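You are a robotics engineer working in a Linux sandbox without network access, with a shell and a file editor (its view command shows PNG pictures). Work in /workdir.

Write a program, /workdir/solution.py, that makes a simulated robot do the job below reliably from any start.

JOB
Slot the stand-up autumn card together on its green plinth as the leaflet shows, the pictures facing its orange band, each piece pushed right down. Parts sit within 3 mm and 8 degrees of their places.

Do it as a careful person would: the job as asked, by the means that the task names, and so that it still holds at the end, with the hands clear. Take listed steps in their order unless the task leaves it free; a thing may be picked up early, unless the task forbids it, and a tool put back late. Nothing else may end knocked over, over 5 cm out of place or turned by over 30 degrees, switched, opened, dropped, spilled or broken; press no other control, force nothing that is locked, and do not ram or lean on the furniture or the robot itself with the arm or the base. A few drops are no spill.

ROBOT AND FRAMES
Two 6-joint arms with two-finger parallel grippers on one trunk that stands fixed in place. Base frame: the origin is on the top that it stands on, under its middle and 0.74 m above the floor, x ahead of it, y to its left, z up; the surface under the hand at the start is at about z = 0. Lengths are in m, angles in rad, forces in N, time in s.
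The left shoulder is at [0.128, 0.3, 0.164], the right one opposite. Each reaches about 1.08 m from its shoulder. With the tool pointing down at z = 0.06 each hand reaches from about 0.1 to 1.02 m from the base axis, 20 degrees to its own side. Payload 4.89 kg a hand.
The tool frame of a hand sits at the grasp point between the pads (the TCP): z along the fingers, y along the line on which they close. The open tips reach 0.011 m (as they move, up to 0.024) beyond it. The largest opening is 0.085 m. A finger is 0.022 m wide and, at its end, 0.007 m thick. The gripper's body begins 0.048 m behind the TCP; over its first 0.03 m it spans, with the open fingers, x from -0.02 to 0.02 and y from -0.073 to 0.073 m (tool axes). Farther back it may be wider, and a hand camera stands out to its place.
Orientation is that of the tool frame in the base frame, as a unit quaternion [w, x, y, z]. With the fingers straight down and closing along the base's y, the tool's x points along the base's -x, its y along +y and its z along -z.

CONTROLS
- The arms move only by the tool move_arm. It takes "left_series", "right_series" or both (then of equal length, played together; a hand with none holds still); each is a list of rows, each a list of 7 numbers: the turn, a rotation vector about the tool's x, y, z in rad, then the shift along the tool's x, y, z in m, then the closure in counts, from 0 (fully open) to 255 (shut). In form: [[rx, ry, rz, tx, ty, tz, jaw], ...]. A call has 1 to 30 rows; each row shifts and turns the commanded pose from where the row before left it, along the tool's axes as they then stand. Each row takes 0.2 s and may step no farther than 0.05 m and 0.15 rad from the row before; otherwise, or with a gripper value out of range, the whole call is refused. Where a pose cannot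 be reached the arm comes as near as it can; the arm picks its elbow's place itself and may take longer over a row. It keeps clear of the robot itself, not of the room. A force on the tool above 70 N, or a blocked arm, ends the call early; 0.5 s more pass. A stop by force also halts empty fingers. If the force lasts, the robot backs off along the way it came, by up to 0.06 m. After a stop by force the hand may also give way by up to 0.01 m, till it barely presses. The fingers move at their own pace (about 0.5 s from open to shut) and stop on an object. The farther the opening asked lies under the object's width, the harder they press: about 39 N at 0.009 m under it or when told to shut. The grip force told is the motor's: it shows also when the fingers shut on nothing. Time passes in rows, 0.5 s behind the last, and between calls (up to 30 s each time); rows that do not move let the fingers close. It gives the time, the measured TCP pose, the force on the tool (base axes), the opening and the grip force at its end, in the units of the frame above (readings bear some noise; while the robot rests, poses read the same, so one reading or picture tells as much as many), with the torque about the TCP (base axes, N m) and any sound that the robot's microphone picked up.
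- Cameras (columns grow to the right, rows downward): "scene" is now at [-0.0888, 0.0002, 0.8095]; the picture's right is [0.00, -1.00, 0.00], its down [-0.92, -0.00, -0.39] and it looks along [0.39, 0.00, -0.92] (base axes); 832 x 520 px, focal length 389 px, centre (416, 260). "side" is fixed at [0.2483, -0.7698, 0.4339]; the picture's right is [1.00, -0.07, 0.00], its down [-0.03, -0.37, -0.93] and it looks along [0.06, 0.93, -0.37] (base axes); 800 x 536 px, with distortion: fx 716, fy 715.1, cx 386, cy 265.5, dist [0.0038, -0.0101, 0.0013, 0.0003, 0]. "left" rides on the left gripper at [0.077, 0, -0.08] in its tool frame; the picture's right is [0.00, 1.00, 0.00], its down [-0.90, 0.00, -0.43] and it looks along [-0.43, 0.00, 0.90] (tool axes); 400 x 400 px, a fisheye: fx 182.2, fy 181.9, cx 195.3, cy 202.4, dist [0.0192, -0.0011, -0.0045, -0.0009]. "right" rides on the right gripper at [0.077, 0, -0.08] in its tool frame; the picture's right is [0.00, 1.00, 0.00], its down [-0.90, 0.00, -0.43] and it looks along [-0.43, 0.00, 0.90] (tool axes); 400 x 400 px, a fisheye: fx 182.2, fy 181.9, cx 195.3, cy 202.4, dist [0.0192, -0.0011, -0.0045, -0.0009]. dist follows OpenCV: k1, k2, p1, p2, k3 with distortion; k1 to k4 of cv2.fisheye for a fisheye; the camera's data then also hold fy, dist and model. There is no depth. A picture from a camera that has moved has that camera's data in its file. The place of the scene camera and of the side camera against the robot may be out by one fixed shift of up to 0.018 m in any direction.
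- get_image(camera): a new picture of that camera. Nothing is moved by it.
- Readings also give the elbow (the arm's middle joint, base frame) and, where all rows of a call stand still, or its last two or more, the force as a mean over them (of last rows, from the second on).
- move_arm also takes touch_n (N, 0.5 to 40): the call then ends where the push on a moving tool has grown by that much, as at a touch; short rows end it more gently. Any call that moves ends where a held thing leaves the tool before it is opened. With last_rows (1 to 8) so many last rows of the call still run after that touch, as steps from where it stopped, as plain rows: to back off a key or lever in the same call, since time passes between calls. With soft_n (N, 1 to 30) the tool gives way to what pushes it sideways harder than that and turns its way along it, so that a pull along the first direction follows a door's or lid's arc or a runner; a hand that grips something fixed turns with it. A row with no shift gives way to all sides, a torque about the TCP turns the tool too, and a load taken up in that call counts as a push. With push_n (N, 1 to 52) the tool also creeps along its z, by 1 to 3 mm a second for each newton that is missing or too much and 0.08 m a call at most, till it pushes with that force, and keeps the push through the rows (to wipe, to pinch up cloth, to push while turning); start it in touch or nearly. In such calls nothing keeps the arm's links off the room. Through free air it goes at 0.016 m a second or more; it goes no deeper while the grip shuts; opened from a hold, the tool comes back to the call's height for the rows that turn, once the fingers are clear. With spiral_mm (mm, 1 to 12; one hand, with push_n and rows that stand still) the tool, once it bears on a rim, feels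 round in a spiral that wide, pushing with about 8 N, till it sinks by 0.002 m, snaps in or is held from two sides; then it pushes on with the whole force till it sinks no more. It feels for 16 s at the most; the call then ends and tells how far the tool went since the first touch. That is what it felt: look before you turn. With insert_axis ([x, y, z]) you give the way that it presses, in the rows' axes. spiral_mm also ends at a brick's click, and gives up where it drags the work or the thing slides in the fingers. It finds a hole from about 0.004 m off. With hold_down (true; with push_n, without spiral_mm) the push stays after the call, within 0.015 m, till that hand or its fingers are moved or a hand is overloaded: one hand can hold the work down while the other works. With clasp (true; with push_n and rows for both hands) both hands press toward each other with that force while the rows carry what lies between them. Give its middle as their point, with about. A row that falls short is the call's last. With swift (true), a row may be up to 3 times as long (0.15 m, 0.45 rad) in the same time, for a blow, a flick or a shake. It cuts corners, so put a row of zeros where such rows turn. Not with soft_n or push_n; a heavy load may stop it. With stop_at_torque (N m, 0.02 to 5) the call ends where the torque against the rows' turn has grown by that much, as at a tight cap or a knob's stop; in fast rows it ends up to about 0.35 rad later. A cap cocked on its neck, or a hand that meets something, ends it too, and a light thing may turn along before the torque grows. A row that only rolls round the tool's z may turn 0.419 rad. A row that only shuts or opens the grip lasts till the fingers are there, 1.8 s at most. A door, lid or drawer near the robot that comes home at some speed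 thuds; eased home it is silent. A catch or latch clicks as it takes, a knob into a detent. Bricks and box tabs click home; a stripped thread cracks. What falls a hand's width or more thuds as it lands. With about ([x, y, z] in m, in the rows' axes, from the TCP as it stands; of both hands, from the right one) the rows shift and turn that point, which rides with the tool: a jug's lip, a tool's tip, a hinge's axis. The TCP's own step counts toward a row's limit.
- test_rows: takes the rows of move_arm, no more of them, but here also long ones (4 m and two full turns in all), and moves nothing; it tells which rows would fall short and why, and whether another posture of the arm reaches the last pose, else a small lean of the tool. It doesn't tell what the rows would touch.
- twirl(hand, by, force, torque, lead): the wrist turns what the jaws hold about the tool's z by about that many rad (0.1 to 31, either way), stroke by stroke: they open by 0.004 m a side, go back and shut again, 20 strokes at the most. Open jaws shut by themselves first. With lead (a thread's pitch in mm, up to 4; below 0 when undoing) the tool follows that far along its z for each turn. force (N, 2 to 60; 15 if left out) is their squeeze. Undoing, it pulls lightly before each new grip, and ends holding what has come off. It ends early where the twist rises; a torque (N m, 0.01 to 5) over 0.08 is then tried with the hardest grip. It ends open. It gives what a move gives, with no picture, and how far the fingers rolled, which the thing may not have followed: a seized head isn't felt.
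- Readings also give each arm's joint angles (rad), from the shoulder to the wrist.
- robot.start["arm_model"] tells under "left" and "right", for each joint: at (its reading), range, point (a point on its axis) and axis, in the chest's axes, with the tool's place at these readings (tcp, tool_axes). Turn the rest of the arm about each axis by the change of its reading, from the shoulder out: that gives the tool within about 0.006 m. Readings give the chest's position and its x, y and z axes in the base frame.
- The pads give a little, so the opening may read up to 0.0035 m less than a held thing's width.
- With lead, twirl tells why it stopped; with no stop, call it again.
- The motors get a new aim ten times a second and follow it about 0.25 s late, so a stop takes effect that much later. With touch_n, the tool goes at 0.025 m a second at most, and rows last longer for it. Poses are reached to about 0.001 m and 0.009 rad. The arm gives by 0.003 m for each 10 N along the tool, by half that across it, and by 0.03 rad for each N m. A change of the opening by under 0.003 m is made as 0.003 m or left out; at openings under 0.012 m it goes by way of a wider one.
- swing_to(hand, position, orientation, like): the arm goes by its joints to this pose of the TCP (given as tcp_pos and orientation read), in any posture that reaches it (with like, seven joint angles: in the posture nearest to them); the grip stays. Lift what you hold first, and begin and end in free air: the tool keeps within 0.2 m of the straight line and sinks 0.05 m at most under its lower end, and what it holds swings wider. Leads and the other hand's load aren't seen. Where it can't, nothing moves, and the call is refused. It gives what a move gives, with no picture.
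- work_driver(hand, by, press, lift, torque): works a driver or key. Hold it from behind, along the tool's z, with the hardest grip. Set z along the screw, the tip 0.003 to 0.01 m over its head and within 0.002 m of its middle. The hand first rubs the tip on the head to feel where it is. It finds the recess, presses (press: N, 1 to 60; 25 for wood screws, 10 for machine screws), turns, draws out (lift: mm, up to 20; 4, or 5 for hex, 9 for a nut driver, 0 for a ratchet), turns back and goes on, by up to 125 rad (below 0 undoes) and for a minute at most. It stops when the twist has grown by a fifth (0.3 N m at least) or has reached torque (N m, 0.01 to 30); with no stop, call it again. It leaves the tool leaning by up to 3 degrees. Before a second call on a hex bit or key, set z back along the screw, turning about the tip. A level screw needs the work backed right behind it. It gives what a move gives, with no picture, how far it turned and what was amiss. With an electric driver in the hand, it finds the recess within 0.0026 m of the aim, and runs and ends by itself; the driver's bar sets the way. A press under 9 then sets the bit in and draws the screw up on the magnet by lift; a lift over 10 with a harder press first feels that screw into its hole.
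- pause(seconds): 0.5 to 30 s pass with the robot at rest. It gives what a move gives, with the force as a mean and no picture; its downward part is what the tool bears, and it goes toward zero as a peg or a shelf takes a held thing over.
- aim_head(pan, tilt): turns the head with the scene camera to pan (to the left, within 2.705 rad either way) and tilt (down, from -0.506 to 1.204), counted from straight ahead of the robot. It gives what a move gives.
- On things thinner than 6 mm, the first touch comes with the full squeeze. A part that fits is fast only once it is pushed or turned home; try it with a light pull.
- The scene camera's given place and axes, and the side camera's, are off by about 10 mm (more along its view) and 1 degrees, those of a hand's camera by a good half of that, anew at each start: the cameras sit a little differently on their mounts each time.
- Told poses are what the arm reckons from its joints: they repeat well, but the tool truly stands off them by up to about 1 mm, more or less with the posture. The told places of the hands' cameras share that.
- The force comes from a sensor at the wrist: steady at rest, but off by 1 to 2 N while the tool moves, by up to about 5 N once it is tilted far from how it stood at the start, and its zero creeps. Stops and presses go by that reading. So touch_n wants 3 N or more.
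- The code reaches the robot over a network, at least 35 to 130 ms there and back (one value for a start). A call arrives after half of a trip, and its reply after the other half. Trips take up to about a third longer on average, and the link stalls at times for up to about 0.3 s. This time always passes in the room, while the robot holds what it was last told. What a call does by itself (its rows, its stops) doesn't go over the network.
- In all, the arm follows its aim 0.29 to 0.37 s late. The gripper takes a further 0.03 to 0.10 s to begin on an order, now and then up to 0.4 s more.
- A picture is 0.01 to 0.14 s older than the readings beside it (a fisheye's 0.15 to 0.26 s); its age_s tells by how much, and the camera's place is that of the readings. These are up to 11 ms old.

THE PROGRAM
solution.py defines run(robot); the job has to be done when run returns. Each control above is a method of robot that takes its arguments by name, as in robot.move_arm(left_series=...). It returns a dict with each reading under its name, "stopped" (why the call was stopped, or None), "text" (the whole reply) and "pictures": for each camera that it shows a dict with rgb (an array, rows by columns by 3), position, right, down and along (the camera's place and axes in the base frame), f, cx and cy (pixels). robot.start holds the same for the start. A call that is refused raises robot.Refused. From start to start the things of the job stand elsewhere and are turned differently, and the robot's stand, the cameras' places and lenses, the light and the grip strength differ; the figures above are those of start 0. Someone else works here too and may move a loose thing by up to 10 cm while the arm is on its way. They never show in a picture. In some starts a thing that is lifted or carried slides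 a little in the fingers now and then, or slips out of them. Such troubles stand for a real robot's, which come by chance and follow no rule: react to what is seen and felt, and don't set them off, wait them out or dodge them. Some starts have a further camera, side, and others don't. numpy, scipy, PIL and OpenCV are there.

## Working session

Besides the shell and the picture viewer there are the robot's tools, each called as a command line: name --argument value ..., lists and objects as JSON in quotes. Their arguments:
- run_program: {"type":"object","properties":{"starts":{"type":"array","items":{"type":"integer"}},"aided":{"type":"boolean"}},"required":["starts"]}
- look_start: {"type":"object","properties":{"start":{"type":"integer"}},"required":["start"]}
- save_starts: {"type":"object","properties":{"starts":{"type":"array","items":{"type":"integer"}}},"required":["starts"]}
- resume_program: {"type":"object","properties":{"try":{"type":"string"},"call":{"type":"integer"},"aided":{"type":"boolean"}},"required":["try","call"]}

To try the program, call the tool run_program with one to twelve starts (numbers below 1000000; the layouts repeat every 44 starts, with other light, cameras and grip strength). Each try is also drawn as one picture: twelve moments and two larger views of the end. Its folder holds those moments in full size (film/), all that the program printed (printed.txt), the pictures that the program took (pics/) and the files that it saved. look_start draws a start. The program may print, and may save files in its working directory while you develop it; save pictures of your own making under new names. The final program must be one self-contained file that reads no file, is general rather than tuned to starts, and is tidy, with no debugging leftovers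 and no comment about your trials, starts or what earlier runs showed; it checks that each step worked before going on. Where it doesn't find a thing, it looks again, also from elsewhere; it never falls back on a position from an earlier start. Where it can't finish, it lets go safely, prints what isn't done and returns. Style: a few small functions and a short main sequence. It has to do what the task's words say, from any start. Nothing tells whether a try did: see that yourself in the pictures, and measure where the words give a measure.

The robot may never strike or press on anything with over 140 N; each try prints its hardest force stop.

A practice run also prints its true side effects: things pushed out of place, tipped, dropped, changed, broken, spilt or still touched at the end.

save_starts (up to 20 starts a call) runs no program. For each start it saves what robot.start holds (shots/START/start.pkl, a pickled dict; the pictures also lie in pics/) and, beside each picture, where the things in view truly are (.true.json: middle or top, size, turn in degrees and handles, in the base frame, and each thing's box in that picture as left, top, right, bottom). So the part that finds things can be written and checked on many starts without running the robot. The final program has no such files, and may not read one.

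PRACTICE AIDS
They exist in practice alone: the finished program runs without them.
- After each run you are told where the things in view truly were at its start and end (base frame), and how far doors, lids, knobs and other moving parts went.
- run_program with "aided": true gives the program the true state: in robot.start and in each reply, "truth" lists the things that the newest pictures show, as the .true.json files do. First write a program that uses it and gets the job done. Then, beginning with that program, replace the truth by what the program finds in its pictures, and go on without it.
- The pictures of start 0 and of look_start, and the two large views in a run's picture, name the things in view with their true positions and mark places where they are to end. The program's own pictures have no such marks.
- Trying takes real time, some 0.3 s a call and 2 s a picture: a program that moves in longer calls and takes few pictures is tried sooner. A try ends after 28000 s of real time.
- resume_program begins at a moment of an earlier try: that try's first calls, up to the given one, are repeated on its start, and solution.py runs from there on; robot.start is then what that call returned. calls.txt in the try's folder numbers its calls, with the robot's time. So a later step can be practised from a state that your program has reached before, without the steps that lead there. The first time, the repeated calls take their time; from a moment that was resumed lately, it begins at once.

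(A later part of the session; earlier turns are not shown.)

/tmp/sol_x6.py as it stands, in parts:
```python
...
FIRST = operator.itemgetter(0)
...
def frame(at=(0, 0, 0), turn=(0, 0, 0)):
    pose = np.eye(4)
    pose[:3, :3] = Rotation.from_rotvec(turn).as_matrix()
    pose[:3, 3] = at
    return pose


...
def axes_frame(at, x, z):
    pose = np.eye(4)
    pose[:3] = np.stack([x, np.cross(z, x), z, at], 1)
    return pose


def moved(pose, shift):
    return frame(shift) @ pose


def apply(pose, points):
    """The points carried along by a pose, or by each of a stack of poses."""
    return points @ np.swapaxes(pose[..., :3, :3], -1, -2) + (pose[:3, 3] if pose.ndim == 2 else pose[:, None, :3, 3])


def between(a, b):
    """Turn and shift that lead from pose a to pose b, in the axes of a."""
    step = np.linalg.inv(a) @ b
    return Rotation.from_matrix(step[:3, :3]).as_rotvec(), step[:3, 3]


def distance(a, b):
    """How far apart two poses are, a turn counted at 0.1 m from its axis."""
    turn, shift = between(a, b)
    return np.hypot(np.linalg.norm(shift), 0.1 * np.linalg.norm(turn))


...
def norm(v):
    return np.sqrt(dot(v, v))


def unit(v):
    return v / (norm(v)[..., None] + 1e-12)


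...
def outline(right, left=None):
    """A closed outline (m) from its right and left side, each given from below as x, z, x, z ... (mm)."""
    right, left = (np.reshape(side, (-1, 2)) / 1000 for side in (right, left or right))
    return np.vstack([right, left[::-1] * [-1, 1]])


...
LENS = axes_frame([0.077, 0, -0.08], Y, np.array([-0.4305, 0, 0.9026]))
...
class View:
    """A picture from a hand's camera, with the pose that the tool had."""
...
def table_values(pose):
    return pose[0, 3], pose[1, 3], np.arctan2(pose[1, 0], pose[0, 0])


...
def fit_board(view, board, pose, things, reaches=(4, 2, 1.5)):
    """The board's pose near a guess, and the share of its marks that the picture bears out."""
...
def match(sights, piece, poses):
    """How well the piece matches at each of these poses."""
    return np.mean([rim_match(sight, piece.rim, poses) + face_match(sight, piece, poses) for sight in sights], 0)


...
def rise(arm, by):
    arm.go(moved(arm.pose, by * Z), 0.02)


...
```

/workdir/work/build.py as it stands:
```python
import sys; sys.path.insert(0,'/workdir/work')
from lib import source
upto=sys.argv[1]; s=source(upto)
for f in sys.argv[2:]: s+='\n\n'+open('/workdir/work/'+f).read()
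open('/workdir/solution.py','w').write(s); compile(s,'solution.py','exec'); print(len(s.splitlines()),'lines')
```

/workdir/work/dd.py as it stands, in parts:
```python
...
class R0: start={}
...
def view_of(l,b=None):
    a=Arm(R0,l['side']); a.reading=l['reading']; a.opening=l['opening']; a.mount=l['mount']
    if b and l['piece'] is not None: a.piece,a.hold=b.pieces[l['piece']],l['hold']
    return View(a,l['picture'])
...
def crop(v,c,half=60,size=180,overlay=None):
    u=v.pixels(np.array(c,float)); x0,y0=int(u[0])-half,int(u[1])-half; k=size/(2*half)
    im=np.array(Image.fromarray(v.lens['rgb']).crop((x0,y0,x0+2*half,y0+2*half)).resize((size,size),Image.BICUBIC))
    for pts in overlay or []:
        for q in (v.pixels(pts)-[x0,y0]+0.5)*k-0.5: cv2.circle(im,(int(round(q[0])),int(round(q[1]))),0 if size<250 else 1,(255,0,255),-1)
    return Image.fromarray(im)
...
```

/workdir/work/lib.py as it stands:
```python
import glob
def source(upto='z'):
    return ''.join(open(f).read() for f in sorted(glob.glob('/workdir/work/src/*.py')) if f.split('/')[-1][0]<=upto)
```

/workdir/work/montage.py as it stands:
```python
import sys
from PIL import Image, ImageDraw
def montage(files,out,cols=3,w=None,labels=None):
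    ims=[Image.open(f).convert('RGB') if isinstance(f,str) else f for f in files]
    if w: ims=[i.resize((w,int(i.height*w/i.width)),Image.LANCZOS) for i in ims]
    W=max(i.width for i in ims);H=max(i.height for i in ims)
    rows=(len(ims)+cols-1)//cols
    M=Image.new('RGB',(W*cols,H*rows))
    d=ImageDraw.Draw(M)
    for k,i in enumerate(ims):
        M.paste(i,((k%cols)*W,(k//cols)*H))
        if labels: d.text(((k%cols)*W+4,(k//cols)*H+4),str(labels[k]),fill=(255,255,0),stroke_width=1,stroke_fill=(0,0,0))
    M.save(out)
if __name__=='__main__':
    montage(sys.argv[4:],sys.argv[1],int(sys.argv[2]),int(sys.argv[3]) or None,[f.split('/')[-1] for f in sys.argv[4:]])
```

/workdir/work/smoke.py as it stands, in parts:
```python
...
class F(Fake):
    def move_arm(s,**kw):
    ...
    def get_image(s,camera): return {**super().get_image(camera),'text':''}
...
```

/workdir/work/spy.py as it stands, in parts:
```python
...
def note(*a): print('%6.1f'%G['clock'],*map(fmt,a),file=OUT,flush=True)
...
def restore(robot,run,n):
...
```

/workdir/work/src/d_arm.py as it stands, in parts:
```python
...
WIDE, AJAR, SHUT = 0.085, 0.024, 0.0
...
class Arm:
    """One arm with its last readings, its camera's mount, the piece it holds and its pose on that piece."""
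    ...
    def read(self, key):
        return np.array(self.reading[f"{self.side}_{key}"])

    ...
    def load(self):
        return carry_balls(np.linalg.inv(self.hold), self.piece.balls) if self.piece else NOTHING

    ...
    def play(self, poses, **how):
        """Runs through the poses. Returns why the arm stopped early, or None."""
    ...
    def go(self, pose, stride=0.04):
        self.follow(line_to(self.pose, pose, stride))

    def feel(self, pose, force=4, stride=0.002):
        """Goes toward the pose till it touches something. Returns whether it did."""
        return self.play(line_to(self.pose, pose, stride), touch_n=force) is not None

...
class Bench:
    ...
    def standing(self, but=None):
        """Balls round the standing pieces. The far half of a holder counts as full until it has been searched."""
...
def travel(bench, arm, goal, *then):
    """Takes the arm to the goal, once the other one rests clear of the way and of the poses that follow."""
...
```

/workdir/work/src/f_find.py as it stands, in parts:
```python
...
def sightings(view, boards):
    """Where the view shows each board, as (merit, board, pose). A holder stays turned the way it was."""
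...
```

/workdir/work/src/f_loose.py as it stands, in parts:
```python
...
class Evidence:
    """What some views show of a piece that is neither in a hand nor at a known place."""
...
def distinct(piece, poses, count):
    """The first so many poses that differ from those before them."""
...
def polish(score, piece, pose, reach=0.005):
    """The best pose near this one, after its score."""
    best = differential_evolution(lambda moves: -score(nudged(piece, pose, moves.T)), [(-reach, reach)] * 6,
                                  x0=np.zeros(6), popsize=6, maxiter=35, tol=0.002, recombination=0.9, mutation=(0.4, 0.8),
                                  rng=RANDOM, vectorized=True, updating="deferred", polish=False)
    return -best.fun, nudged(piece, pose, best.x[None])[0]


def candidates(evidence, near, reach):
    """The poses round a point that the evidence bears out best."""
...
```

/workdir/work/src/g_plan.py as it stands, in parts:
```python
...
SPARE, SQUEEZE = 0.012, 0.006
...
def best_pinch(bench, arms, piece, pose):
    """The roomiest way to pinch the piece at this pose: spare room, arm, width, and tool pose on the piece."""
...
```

```bash
cd /workdir/runs; grep -h -B2 -A1 "pinch depth" 01[7-9]*/notes.txt 02[0-6]_start{1,9,17,28,29,30,31,33,34,35,8,26,36}/notes.txt 2>/dev/null | grep -E "PINCH|pinch" | cut -c1-110 | head -50; grep -n -E "^(20[5-9]|21[0-5])\b" 026_start18/calls.txt | cut -c1-200
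```

```text
 468.1 PINCH acorn 1.17 right
 489.5   pinch depth [-0.6  0.2  0.6]
 605.6 PINCH acorn 1.38 right
 623.4   pinch depth [-0.3 -0.   0.6]
 626.2   pinch 28.00 28.00 17.8 [-0.8 -0.1 -0.2]
 881.9 PINCH pumpkin 3.71 left
 897.4   pinch depth [ 0.1 -0.   0.9]
 899.7   pinch 28.00 22.10 0. [-1.7  0.5  5.5]
1027.7 PINCH pumpkin 3.25 left
1047.5   pinch depth [ 0.  -0.2  0.6]
1049.8   pinch 28.00 22.10 0.1 [-1.   1.   6.4]
1178.2 PINCH pumpkin 4.13 left
1200.2   pinch depth [ 0.6 -0.1  1.4]
1202.6   pinch 28.00 23.70 4.5 [-0.3 -1.4  7.5]
1335.3 PINCH pumpkin 3.82 left
1356.0   pinch depth [0.6 0.4 1.1]
1358.2   pinch 28.00 22.40 0.5 [-2.   0.1  8.4]
1486.8 PINCH pumpkin 3.80 left
1505.5   pinch depth [0.4 0.3 0.9]
1507.8   pinch 28.00 22.40 0.3 [-1.4  0.2  7.7]
1636.5 PINCH pumpkin 3.99 left
1656.5   pinch depth [-0.  -0.3  1.4]
1659.5   pinch 28.00 22.40 0. [-0.9  1.1  7.5]
1790.5 PINCH pumpkin 3.43 left
1811.0   pinch depth [-1.6 -0.2  0.7]
1813.4   pinch 28.00 22.10 3.1 [ 0.  -0.4  7. ]
1947.8 PINCH pumpkin 4.32 left
1969.0   pinch depth [0.2 0.6 1.6]
1971.2   pinch 28.00 22.10 0.1 [-1.4  0.5  7.3]
2104.6 PINCH pumpkin 3.53 left
2125.8   pinch depth [-0.4 -0.   0.6]
2128.0   pinch 28.00 21.60 0.1 [-2.3  2.   4.7]
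2261.2 PINCH pumpkin 3.34 left
2281.4   pinch depth [ 0.4 -0.3  0.8]
2283.7   pinch 28.00 22.10 0.6 [-2.2  1.2  3.9]
2416.8 PINCH pumpkin 3.47 left
2437.0   pinch depth [-0.2 -0.4  0.6]
2439.2   pinch 28.00 22.10 0.2 [-2.3 -0.5  5.2]
2571.6 PINCH pumpkin 3.51 left
2592.3   pinch depth [0.4 0.2 0.7]
2594.7   pinch 28.00 22.10 0.2 [-2.   1.8  4.2]
 449.6 PINCH acorn 3.29 right
 471.9   pinch depth [ 0.1 -0.1  0.9]
 474.2   pinch 28.00 28.00 9.5 [-0.3 -0.3  1. ]
 573.8 PINCH acorn 3.71 right
 591.5   pinch depth [ 0.1 -0.   1.2]
 593.8   pinch 28.00 24.30 4.4 [-1.9 -1.3  4.2]
 680.2 PINCH acorn 4.06 right
 696.9   pinch depth [-0.6  0.7  1.4]
 699.2   pinch 28.00 24.80 5.2 [-1.1 -1.1  4.2]
205:205 382.8 s get_image
206:206 384.3 s move_arm
207:207 385.2 s move_arm
208:208 386.4 s pause
209:209 386.5 s get_image
210:210 400.0 s move_arm
211:211 400.9 s move_arm
212:212 404.7 s move_arm
213:213 406.5 s move_arm
214:214 412.8 s move_arm
215:215 413.9 s pause
```

```bash
cd /workdir/work; cat > x8.py <<'E'
def truth_pose(arm,piece,old):
    t=[t for t in arm.robot.get_image(camera=arm.side)['truth'] if piece.name in t['name'] and t['size'][1]<0.005 and t['tilt']>60]
    t=t[0]; c=np.insert((piece.outline.min(0)+piece.outline.max(0))/2,1,0)
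    x=np.array([np.cos(np.radians(t['yaw'])),np.sin(np.radians(t['yaw'])),0]); x*=np.sign(x@old[:3,0])
    y=np.sign(old[2,1])*Z
    note('truth',t['centre'],t['yaw'],t['tilt'],t['foot_top_z'])
    return axes_frame([*t['centre'][:2],t['foot_top_z'][0]+0.0015],x,np.cross(x,y))@frame(-c)
def state(arm,tool): return '%.1f>%.1f F%.1f fz%.1f d%.1f'%(arm.opening*1e3,arm.read('grip_width')*1e3,arm.read('gripper_force'),arm.read('contact_force')[2],between(tool,arm.pose)[1][2]*1e3)
def run(robot):
    robot,b,arm=restore(robot,'026_start18',209)
    piece=[p for p in b.pieces if p.board is None][0]
    z=unit(np.array([0.24,-0.97,0])); pose=axes_frame([0.1815,0.2322,0.0165],np.cross(Z,z),z)
    arm=b.arms['left']; first=True
    try:
      for press,frac in ((0,0.64),(0.002,0.64),(0.005,0.64),(-0.001,0.64),(0,0.29),(0.002,0.29),(0.005,0.29),(-0.001,0.29)):
        pose=truth_pose(arm,piece,pose); piece.board,piece.place=b.table,pose
        room,arm,width,grip=best_pinch(b,[arm],piece,pose)
        if frac<0.5: grip=moved(grip,(frac-0.64)*piece.height*Z); width=0.028
        arm.opening,tool=width+SPARE,pose@grip
        if first: travel(b,arm,tool@frame(-0.04*Z),tool)
        else: arm.go(tool@frame(-0.01*Z))
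        first=False
        arm.feel(tool@frame(0.006*Z),4,0.003); note('VARIANT',press*1e3,frac,width*1e3,state(arm,tool))
        goal=arm.pose@frame(press*Z)
        arm.play([goal]*2); note('   ',state(arm,tool))
        for k in range(6):
            arm.opening=width+0.005-0.0034*k
            arm.reading=robot.move_arm(left_series=[[0]*6+[int(round(255*(1-arm.opening/WIDE)))]]*3); note('   ',state(arm,tool))
            if k==2: robot.get_image(camera='left')
        arm.grip(width+SPARE); rise(arm,0.06)
    except Exception: note(traceback.format_exc())
E
python build.py z spy.py x8.py
```

```text
1783 lines
```

resume_program --try "026_start18" --call 209 --aided true

```text
start 18: the program ran to its end; ended at 517 s after 106 calls; force stops 0; side effects: none; picture: runs/027_start18/film.png
truly, at the start (base frame, m): green slotted plinth middle [0.334, 0.469, 0.007], turned 159.0 degrees; yellow birch leaf cut-out middle [0.308, 0.257, 0.046], turned -89.0 degrees; red maple leaf cut-out middle [0.197, 0.662, 0.044], turned -61.0 degrees; green beech leaf cut-out middle [0.309, 0.182, 0.047], turned -89.0 degrees; acorn cut-out middle [0.168, 0.255, 0.029], turned -89.0 degrees; acorn cut-out middle [0.239, 0.18, 0.029], turned -89.0 degrees; pumpkin cut-out middle [0.154, 0.741, 0.031], turned -61.0 degrees; toadstool cut-out middle [0.238, 0.256, 0.031], turned -89.0 degrees; woodgrain backdrop middle [0.334, 0.788, 0.053], turned -61.0 degrees; tree panel middle [0.256, 0.808, 0.063], turned -61.0 degrees; tree panel middle [0.304, 0.721, 0.063], turned -61.0 degrees; greeting banner middle [0.229, 0.73, 0.02], turned -61.0 degrees; blue beech mask middle [0.44, 0.034, 0.016], turned -80.0 degrees; blue birch mask middle [0.446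, 0.082, 0.016], turned -65.0 degrees; blue maple mask middle [0.442, -0.014, 0.016], turned -110.0 degrees; blue large acorn mask middle [0.388, 0.062, 0.016], turned -105.0 degrees
truly, at the end (base frame, m): green slotted plinth middle [0.368, 0.469, 0.007], turned 160.0 degrees; yellow birch leaf cut-out middle [0.307, 0.256, 0.046], turned -89.0 degrees; red maple leaf cut-out middle [0.197, 0.662, 0.044], turned -61.0 degrees; green beech leaf cut-out middle [0.308, 0.181, 0.047], turned -89.0 degrees; acorn cut-out middle [0.187, 0.209, 0.017], turned 19.0 degrees; acorn cut-out middle [0.238, 0.179, 0.029], turned -89.0 degrees; pumpkin cut-out middle [0.154, 0.741, 0.031], turned -61.0 degrees; toadstool cut-out middle [0.237, 0.255, 0.031], turned -89.0 degrees; woodgrain backdrop middle [0.334, 0.788, 0.053], turned -61.0 degrees; tree panel middle [0.256, 0.808, 0.063], turned -61.0 degrees; tree panel middle [0.304, 0.721, 0.063], turned -61.0 degrees; greeting banner middle [0.229, 0.73, 0.02], turned -61.0 degrees; small slotted holder middle [0.238, 0.219, 0.008], turned -89.0 degrees; stamped card panel middle [0.26, 0.03, 0.024], turned -90.0 degrees; card rest middle [0.27, 0.03, 0.012], turned -90.0 degrees; blue large acorn mask middle [0.388, 0.062, 0.016], turned -105.0 degrees
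```

```bash
cd /workdir/runs; grep -v -E "OFF|MOVED" 027*/notes.txt | cut -c8-150
```

```text
truth [0.187, 0.209, 0.017] 14.00 90 [0.015, 0.018]
VARIANT 0.00 0.64 25.12 37.1>36.7 F0.1 fz1.0 d0.9
    37.1>36.7 F0.1 fz0.5 d0.9
    30.1>29.9 F0.6 fz2.6 d0.1
    26.7>25.5 F0.5 fz3.5 d-0.2
    23.3>25.5 F8.7 fz4.0 d-0.2
    19.9>25.5 F25.5 fz3.6 d-0.3
    16.5>25.5 F40.5 fz3.7 d-0.3
    13.1>25.5 F41.0 fz3.8 d-0.3
truth [0.187, 0.209, 0.017] 14.00 90 [0.015, 0.018]
VARIANT 2.00 0.64 25.12 37.1>36.7 F0.0 fz0.8 d0.7
    37.1>37.1 F0.9 fz6.6 d0.8
    30.1>30.3 F0.9 fz8.2 d0.1
    26.7>25.5 F3.7 fz9.8 d-0.3
    23.3>25.5 F9.7 fz9.6 d-0.3
    19.9>25.5 F24.9 fz9.3 d-0.3
    16.5>25.5 F41.4 fz9.6 d-0.4
    13.1>25.5 F40.4 fz10.0 d-0.4
truth [0.187, 0.209, 0.017] 13.00 90 [0.015, 0.018]
VARIANT 5.00 0.64 25.12 37.1>36.7 F0.2 fz0.3 d0.6
    37.1>37.7 F2.5 fz15.3 d0.9
STOP 242 stopped in row 1 (left hand): the held thing left the tool; the commanded pose is now the measured one
    30.1>29.6 F0.3 fz1.1 d-0.2
    26.7>25.2 F1.5 fz1.4 d-0.5
    23.3>25.2 F9.8 fz0.3 d-0.6
    19.9>25.2 F27.0 fz2.9 d-0.6
    16.5>25.2 F41.2 fz3.5 d-0.6
    13.1>25.2 F40.9 fz3.6 d-0.6
truth [0.187, 0.209, 0.017] 19.00 90 [0.015, 0.018]
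VARIANT -1.00 0.64 25.12 37.1>36.7 F0.3 fz0.8 d0.6
    37.1>36.7 F0.0 fz0.3 d-0.3
    30.1>29.9 F0.1 fz0.2 d-0.3
    26.7>26.9 F0.0 fz0.3 d-0.3
    23.3>25.5 F9.3 fz0.3 d-0.4
    19.9>25.5 F25.5 fz0.0 d-0.4
    16.5>25.5 F41.2 fz0.0 d-0.4
    13.1>25.5 F40.3 fz0.4 d-0.4
truth [0.187, 0.209, 0.017] 19.00 90 [0.015, 0.018]
VARIANT 0.00 0.29 28.00 40.0>40.1 F0.1 fz0.3 d-4.3
    40.0>40.1 F0.0 fz0.0 d-4.4
    33.0>32.6 F0.1 fz0.1 d-4.3
    29.6>29.9 F0.0 fz0.4 d-4.3
    26.2>25.8 F0.0 fz0.0 d-4.3
    22.8>22.8 F0.0 fz0.4 d-4.3
    19.4>18.7 F0.1 fz0.1 d-4.3
    16.0>16.0 F0.1 fz-0.1 d-4.2
truth [0.187, 0.209, 0.017] 19.00 90 [0.015, 0.018]
VARIANT 2.00 0.29 28.00 40.0>40.1 F0.0 fz0.2 d-3.6
    40.0>40.1 F0.1 fz0.5 d-3.6
    33.0>32.6 F0.0 fz0.1 d-3.6
    29.6>29.9 F0.1 fz0.6 d-3.5
    26.2>26.9 F0.0 fz0.3 d-3.5
    22.8>22.8 F0.1 fz0.3 d-3.5
    19.4>18.7 F0.1 fz0.4 d-3.6
    16.0>16.7 F0.1 fz0.1 d-3.8
truth [0.187, 0.209, 0.017] 18.00 90 [0.015, 0.018]
VARIANT 5.00 0.29 28.00 40.0>40.1 F0.2 fz0.5 d-3.5
    40.0>40.1 F0.0 fz0.4 d-3.5
    33.0>32.6 F0.0 fz0.5 d-3.5
    29.6>29.9 F0.1 fz0.9 d-3.5
    26.2>26.9 F0.1 fz0.5 d-3.5
    22.8>22.8 F0.0 fz0.8 d-3.6
    19.4>20.1 F0.0 fz0.4 d-3.8
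    16.0>16.0 F0.0 fz0.4 d-3.9
truth [0.187, 0.209, 0.017] 19.00 90 [0.015, 0.018]
VARIANT -1.00 0.29 28.00 40.0>40.1 F0.2 fz0.4 d-3.3
    40.0>40.1 F0.2 fz0.1 d-4.4
    33.0>32.6 F0.0 fz-0.1 d-4.4
    29.6>29.9 F0.0 fz0.0 d-4.4
    26.2>26.9 F0.1 fz-0.1 d-4.4
    22.8>22.8 F0.1 fz0.2 d-4.4
    19.4>18.7 F0.1 fz0.4 d-4.3
    16.0>16.0 F0.1 fz0.0 d-4.3
```

```bash
cd /workdir/runs; grep -v -E "see |lower|HELD|check|calibrated|OFF" 026_start36/notes.txt | cut -c1-150 | tail -12; cat 026_start36/printed.txt | tail -3; tail -2 026_start36/calls.txt; echo; grep -v -E "see |lower|HELD|check|calibrated|OFF|PLAN" 026_start1/notes.txt | cut -c1-130 | tail -32; echo;  grep -E "FOUND|TROUB" 026_start29/notes.txt | cut -c1-130
```

```text
 151.7 PLAN acorn right 5.00 0.15
 172.3   shows acorn 14.20
 199.2 PLAN acorn right 5.00 0.15
 206.5 MOVED plinth (0.331, -0.059, 16.0) -> (0.331, -0.061, 16.0)
 206.5   shows acorn 6.91
 214.1 STOP 131 stopped in row 3 (right hand): the held thing left the tool; the commanded pose is now the measured one
 214.1 TROUBLE 131 the right arm did not arrive: stopped in row 3 (right hand): the held thing left the tool; the commanded pose is now the measured o
 325.6 FOUND acorn 11.95 45 [ 211.1 -417.5   10. ] [50.7 89.9]
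 393.3 FOUND acorn 7.75 45 [ 351.3 -419.3   13.9] [60.  95.7]
 460.0 FOUND acorn 4.11 45 [ 173.4 -107.9   13.8] [60.  94.5]
the right arm did not arrive: stopped in row 3 (right hand): the held thing left the tool; the commanded pose is now the measured one
294 501.7 s pause
295 501.8 s get_image

 318.7   shows toadstool 28.26
 350.8   shows birch 36.88
 383.4   shows maple 38.77
 436.0   shows beech 36.08
 443.4 STOP 266 stopped in row 3 (left hand): the held thing left the tool; the commanded pose is now the measured one
 443.4 TROUBLE 266 the left arm did not arrive: stopped in row 3 (left hand): the held thing left the tool; the commanded pose is 
 562.2 FOUND beech 42.57 80 [372.6  82.8   5.5] [89.4  0.7]
 562.2   place small holder [-41. -70.   5.]
 562.2 SLIDE -3.53 [40.  0.  0.]
 612.6 MOVED plinth (0.305, 0.329, 90.0) -> (0.344, 0.329, 91.0)
 668.3   shows beech 33.83
 696.9   shows backdrop 75.71
 727.1   shows tree 25.63
 749.0   lean 0.57
 771.5   shows tree 32.95
 792.5   lean 0.00
 821.0   shows banner 40.24
 831.1 STOP 487 stopped in row 5 (left hand): the held thing left the tool; the commanded pose is now the measured one
 831.1 TROUBLE 487 the left arm did not arrive: stopped in row 5 (left hand): the held thing left the tool; the commanded pose is 
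 958.3 FOUND banner 84.59 164 [242.2 622.4  14.8] [90.2  0.2]
 958.3   place table [242.3 622.5  15. ]
 985.8   shows banner 35.12
 992.7 STOP 569 stopped in row 3 (left hand): the held thing left the tool; the commanded pose is now the measured one
 992.7 TROUBLE 569 the left arm did not arrive: stopped in row 3 (left hand): the held thing left the tool; the commanded pose is 
1121.8 FOUND banner 94.14 164 [243.1 620.9  17.9] [89.3  0.7]
1121.8   place table [242.8 620.6  15. ]
1149.3   shows banner 30.14
1163.9   lean -0.09
1248.1 TROUBLE 698 the plinth and its two holders were not all found
1321.3 TROUBLE 731 the plinth and its two holders were not all found
1394.0 TROUBLE 764 the plinth and its two holders were not all found
1472.3 END 806 11

 454.6 TROUBLE 255 the right arm did not arrive: stopped in row 27 (right hand): the held thing left the tool; the commanded pose 
 577.4 FOUND beech 15.62 80 [ 359.1 -249.    60.3] [ 82.7 119. ]
 647.0 FOUND beech 20.78 80 [500.5  10.4  31.5] [ 88.3 100.9]
 720.3 FOUND beech 10.58 80 [498.8   2.6  35.1] [ 82.9 103.8]
 790.2 FOUND beech 18.83 80 [ 250.1 -368.1   10.7] [57.1 86.1]
 874.9 FOUND beech 10.60 80 [164.   83.7  15.7] [86.6 85.5]
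 874.9 TROUBLE 470 the beech was not found
1016.9 FOUND beech 15.39 80 [ 379.6 -201.9   11.8] [75.  75.8]
1083.4 FOUND beech 26.62 80 [497.3 -70.9  11.3] [60.  78.1]
1166.8 FOUND beech 6.78 80 [486.3 203.6   4.3] [123.4  51.1]
1241.1 FOUND beech 20.26 80 [ 228.6 -368.4   11.2] [59.3 86. ]
1314.7 FOUND beech 12.55 80 [163.6  41.3  15.7] [86.8 85.5]
1314.7 TROUBLE 685 the beech was not found
1451.6 FOUND beech 14.45 80 [ 378.6 -209.1   18.6] [74.3 83.1]
1507.2 TROUBLE 782 the job has taken too long
```

```bash
cd /workdir/work; ls ../runs/026_start36/pics | head -3; ls ../runs/026_start36/pics | wc -l; cat > t34.py <<'E'
from dd import *
import json
ims=[];lab=[]
for f in sorted(glob.glob('../runs/026_start36/pics/*.png')):
    n=int(f.split('/')[-1][:3]); j=json.load(open(f[:-4]+'.json'))
    if 'scene' in f or 'side' in f: continue
    ims.append((n,f,j))
print([n for n,_,_ in ims]); print(ims[5][2].keys())
out=[]
for n,f,j in ims:
    j['rgb']=np.array(Image.open(f).convert('RGB'))
    v=View.__new__(View); v.lens=j; v.arm=Arm(R0,'right'); P=np.eye(4); P[:3]=np.stack([j[k] for k in('right','down','along','position')],1); v.tool=P@np.linalg.inv(LENS)
    c=np.array([0.274,-0.371,0.03])
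    if norm(P[:2,3]-c[:2])<0.2: out.append((n,crop(v,c,50,200)))
print([n for n,_ in out])
out=out[:18]
montage([o for _,o in out],'/tmp/m.png',6,None,[n for n,_ in out])
E
python t34.py
```

```text
000_left.json
000_left.png
000_right.json
130
[0, 0, 19, 24, 32, 37, 42, 47, 52, 57, 65, 68, 73, 78, 83, 88, 92, 97, 101, 108, 113, 117, 122, 128, 138, 152, 168, 173, 180, 187, 191, 195, 200, 204, 208, 213, 217, 222, 227, 232, 238, 242, 246, 251, 255, 261, 265, 269, 274, 279, 283, 287, 291, 295, 300, 305, 309, 313, 319, 323, 327, 331, 336]
dict_keys(['position', 'right', 'down', 'along', 'f', 'cx', 'cy', 'fy', 'dist', 'model', 'age_s'])
[19, 88, 92, 97, 101, 128, 152, 168, 187, 204, 208, 213, 217, 222, 227, 232, 238, 242, 246, 255, 261, 265, 269, 274, 279, 283, 300, 323, 327]
```

View /tmp/m.png

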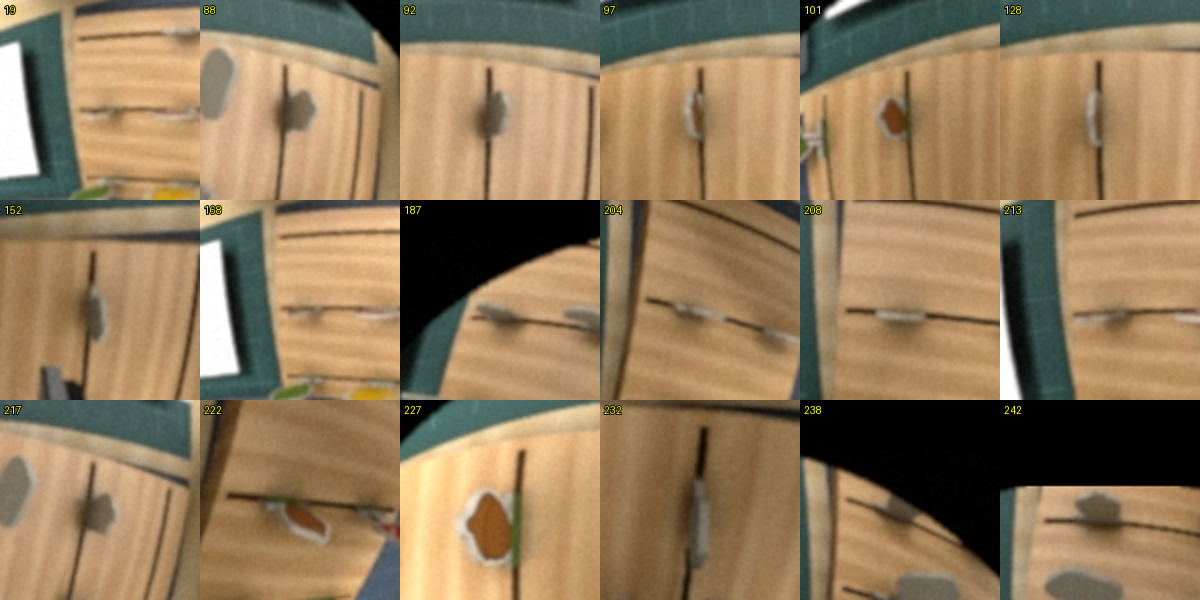

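```bash
cd /workdir/work; cat > t35.py <<'E'
from dd import *
L=pickle.load(open('../runs/026_start1/log.pkl','rb'))
for l in L:
    if 660<l['n']<=690:
        b=state(l); v=view_of(l); v.arm.calibrated=True
        print(l['n'],l['side'],v.pose[:3,3],[(bd.name[:5],round(m,2),round(distance(p,bd.pose)*1e3),round(fit_board(v,bd,bd.pose,b.standing())[1],2)) for m,bd,p in sightings(v,b.boards)])
E
python t35.py; cat t21.py | head -40
```

```text
674 right [ 0.25 -0.2   0.35] [('plint', np.float64(0.17), 390, np.float64(0.97)), ('small', np.float64(0.91), 1, np.float64(0.93)), ('large', np.float64(0.23), 484, 0.0)]
678 right [ 0.25 -0.    0.35] [('plint', np.float64(0.26), 1, np.float64(0.94)), ('small', np.float64(0.94), 1, np.float64(0.96)), ('large', np.float64(0.18), 483, 0.0)]
684 left [0.25 0.25 0.35] [('plint', np.float64(0.29), 2, np.float64(1.0)), ('small', np.float64(0.82), 1, np.float64(0.87)), ('large', np.float64(0.59), 0, np.float64(0.97))]
688 left [0.25 0.55 0.35] [('plint', np.float64(0.28), 2, np.float64(0.95)), ('small', np.float64(0.33), 479, np.float64(0.63)), ('large', np.float64(0.79), 1, np.float64(0.88))]
from dd import *
part=int(sys.argv[1]); res={}
ids=sys.argv[2:]
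for d in [d for d in drops() if not ids or d['id'] in ids][part::2]:
    b=state(d['L'][d['second']-1]); p=b.pieces[d['k']]; t0=time.time(); t=d['truth']; c=np.insert((p.outline.min(0)+p.outline.max(0))/2,1,0)
    p.lost=d['at']; S=Evidence(b,p,[view_of(l) for l in d['L'][d['first']:d['end']]])
    P=candidates(S,t['centre']+RANDOM.normal(0,0.005,3),0.03); o=''
    R=[polish(S.merit,p,q,0.007) for q in distinct(p,P,3)]; res[d['id']]=max(R,key=lambda r:r[0])[1]
    for s,pose in R: o+=' | e%.1f %d/%d y%d s%.0f'%(norm(apply(pose,c)-t['centre'])*1e3,np.degrees(np.arccos(pose[2,2])),t['tilt'],(np.degrees(table_values(pose)[2])-t['yaw']+180)%360-180,s)
    print(d['id'],p.name,o,'%.0fs'%(time.time()-t0),flush=True)
pickle.dump(res,open(f'/tmp/res{part}.pkl','wb'))
```

```bash
cd /workdir/work; cp -r src src_v3; cat > t36.py <<'E'
from dd import *
import resource
L=pickle.load(open('../runs/026_start29/log.pkl','rb'))
ls=[l for l in L if 270<l['n']<=335]; print([l['n'] for l in ls])
ls=[l for l in ls if l['n']>285][:9]
b=state(ls[0]); p=b.pieces[6]; p.lost=frame((0.345,-0.187,0.1))
t=[t for l in ls for t in l['truth'] if 'beech leaf' in t['name']][0]; print(t)
V=[view_of(l) for l in ls]; print([np.round(v.pose[:3,3]*100) for v in V])
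S=Evidence(b,p,V); c=np.insert((p.outline.min(0)+p.outline.max(0))/2,1,0)
t0=time.time(); P=candidates(S,np.array(t['centre']),0.03)
R=[polish(S.merit,p,q,0.007) for q in distinct(p,P,4)]
for s,pose in R: print('e%.1f %d/%d y%d s%.1f m%.1f'%(norm(apply(pose,c)-t['centre'])*1e3,np.degrees(np.arccos(pose[2,2])),t['tilt'],(np.degrees(table_values(pose)[2])-t['yaw']+180)%360-180,s,match(S.sights,p,pose[None])[0]),np.degrees(np.arccos(pose[2,1])))
pose=max(R,key=FIRST)[1]; print(time.time()-t0, resource.getrusage(0).ru_maxrss/1e3)
t0=time.time(); P=candidates(Evidence(b,p,V[:5]),np.array(t['centre']),0.15);print(time.time()-t0, resource.getrusage(0).ru_maxrss/1e3, apply(P[0],c))
montage([crop(v,t['centre'],55,240,[apply(pose,p.rim[:,:3])]) for v in V],'/tmp/m.png',5)
E
python t36.py
```

```text
[274, 280, 284, 288, 292, 296, 300, 304, 308, 312, 316, 320, 324, 328, 332]
{'name': 'green beech leaf cut-out', 'centre': [0.345, -0.187, 0.026], 'size': [0.035, 0.003, 0.084], 'yaw': 87.0, 'tilt': 66, 'foot_top_z': [-0.007, 0.06]}
[array([34., -9., 25.]), array([ 35., -17.,  25.]), array([ 33., -25.,  23.]), array([ 33., -12.,  23.]), array([33.,  1., 23.]), array([ 45., -12.,  23.]), array([ 19., -12.,  23.]), array([ 38., -33.,  18.]), array([ 38., -14.,  18.])]
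e27.9 162/66 y12 s15.7 m31.1 94.62018324024616
e1.6 111/66 y176 s15.8 m37.0 82.91538328681607
e30.5 158/66 y12 s9.7 m18.1 90.83323094695082
e37.8 5/66 y13 s9.4 m19.2 88.61030740047073
17.570703506469727 923.188
13.139360427856445 1004.484 [ 0.38 -0.28  0.02]
```

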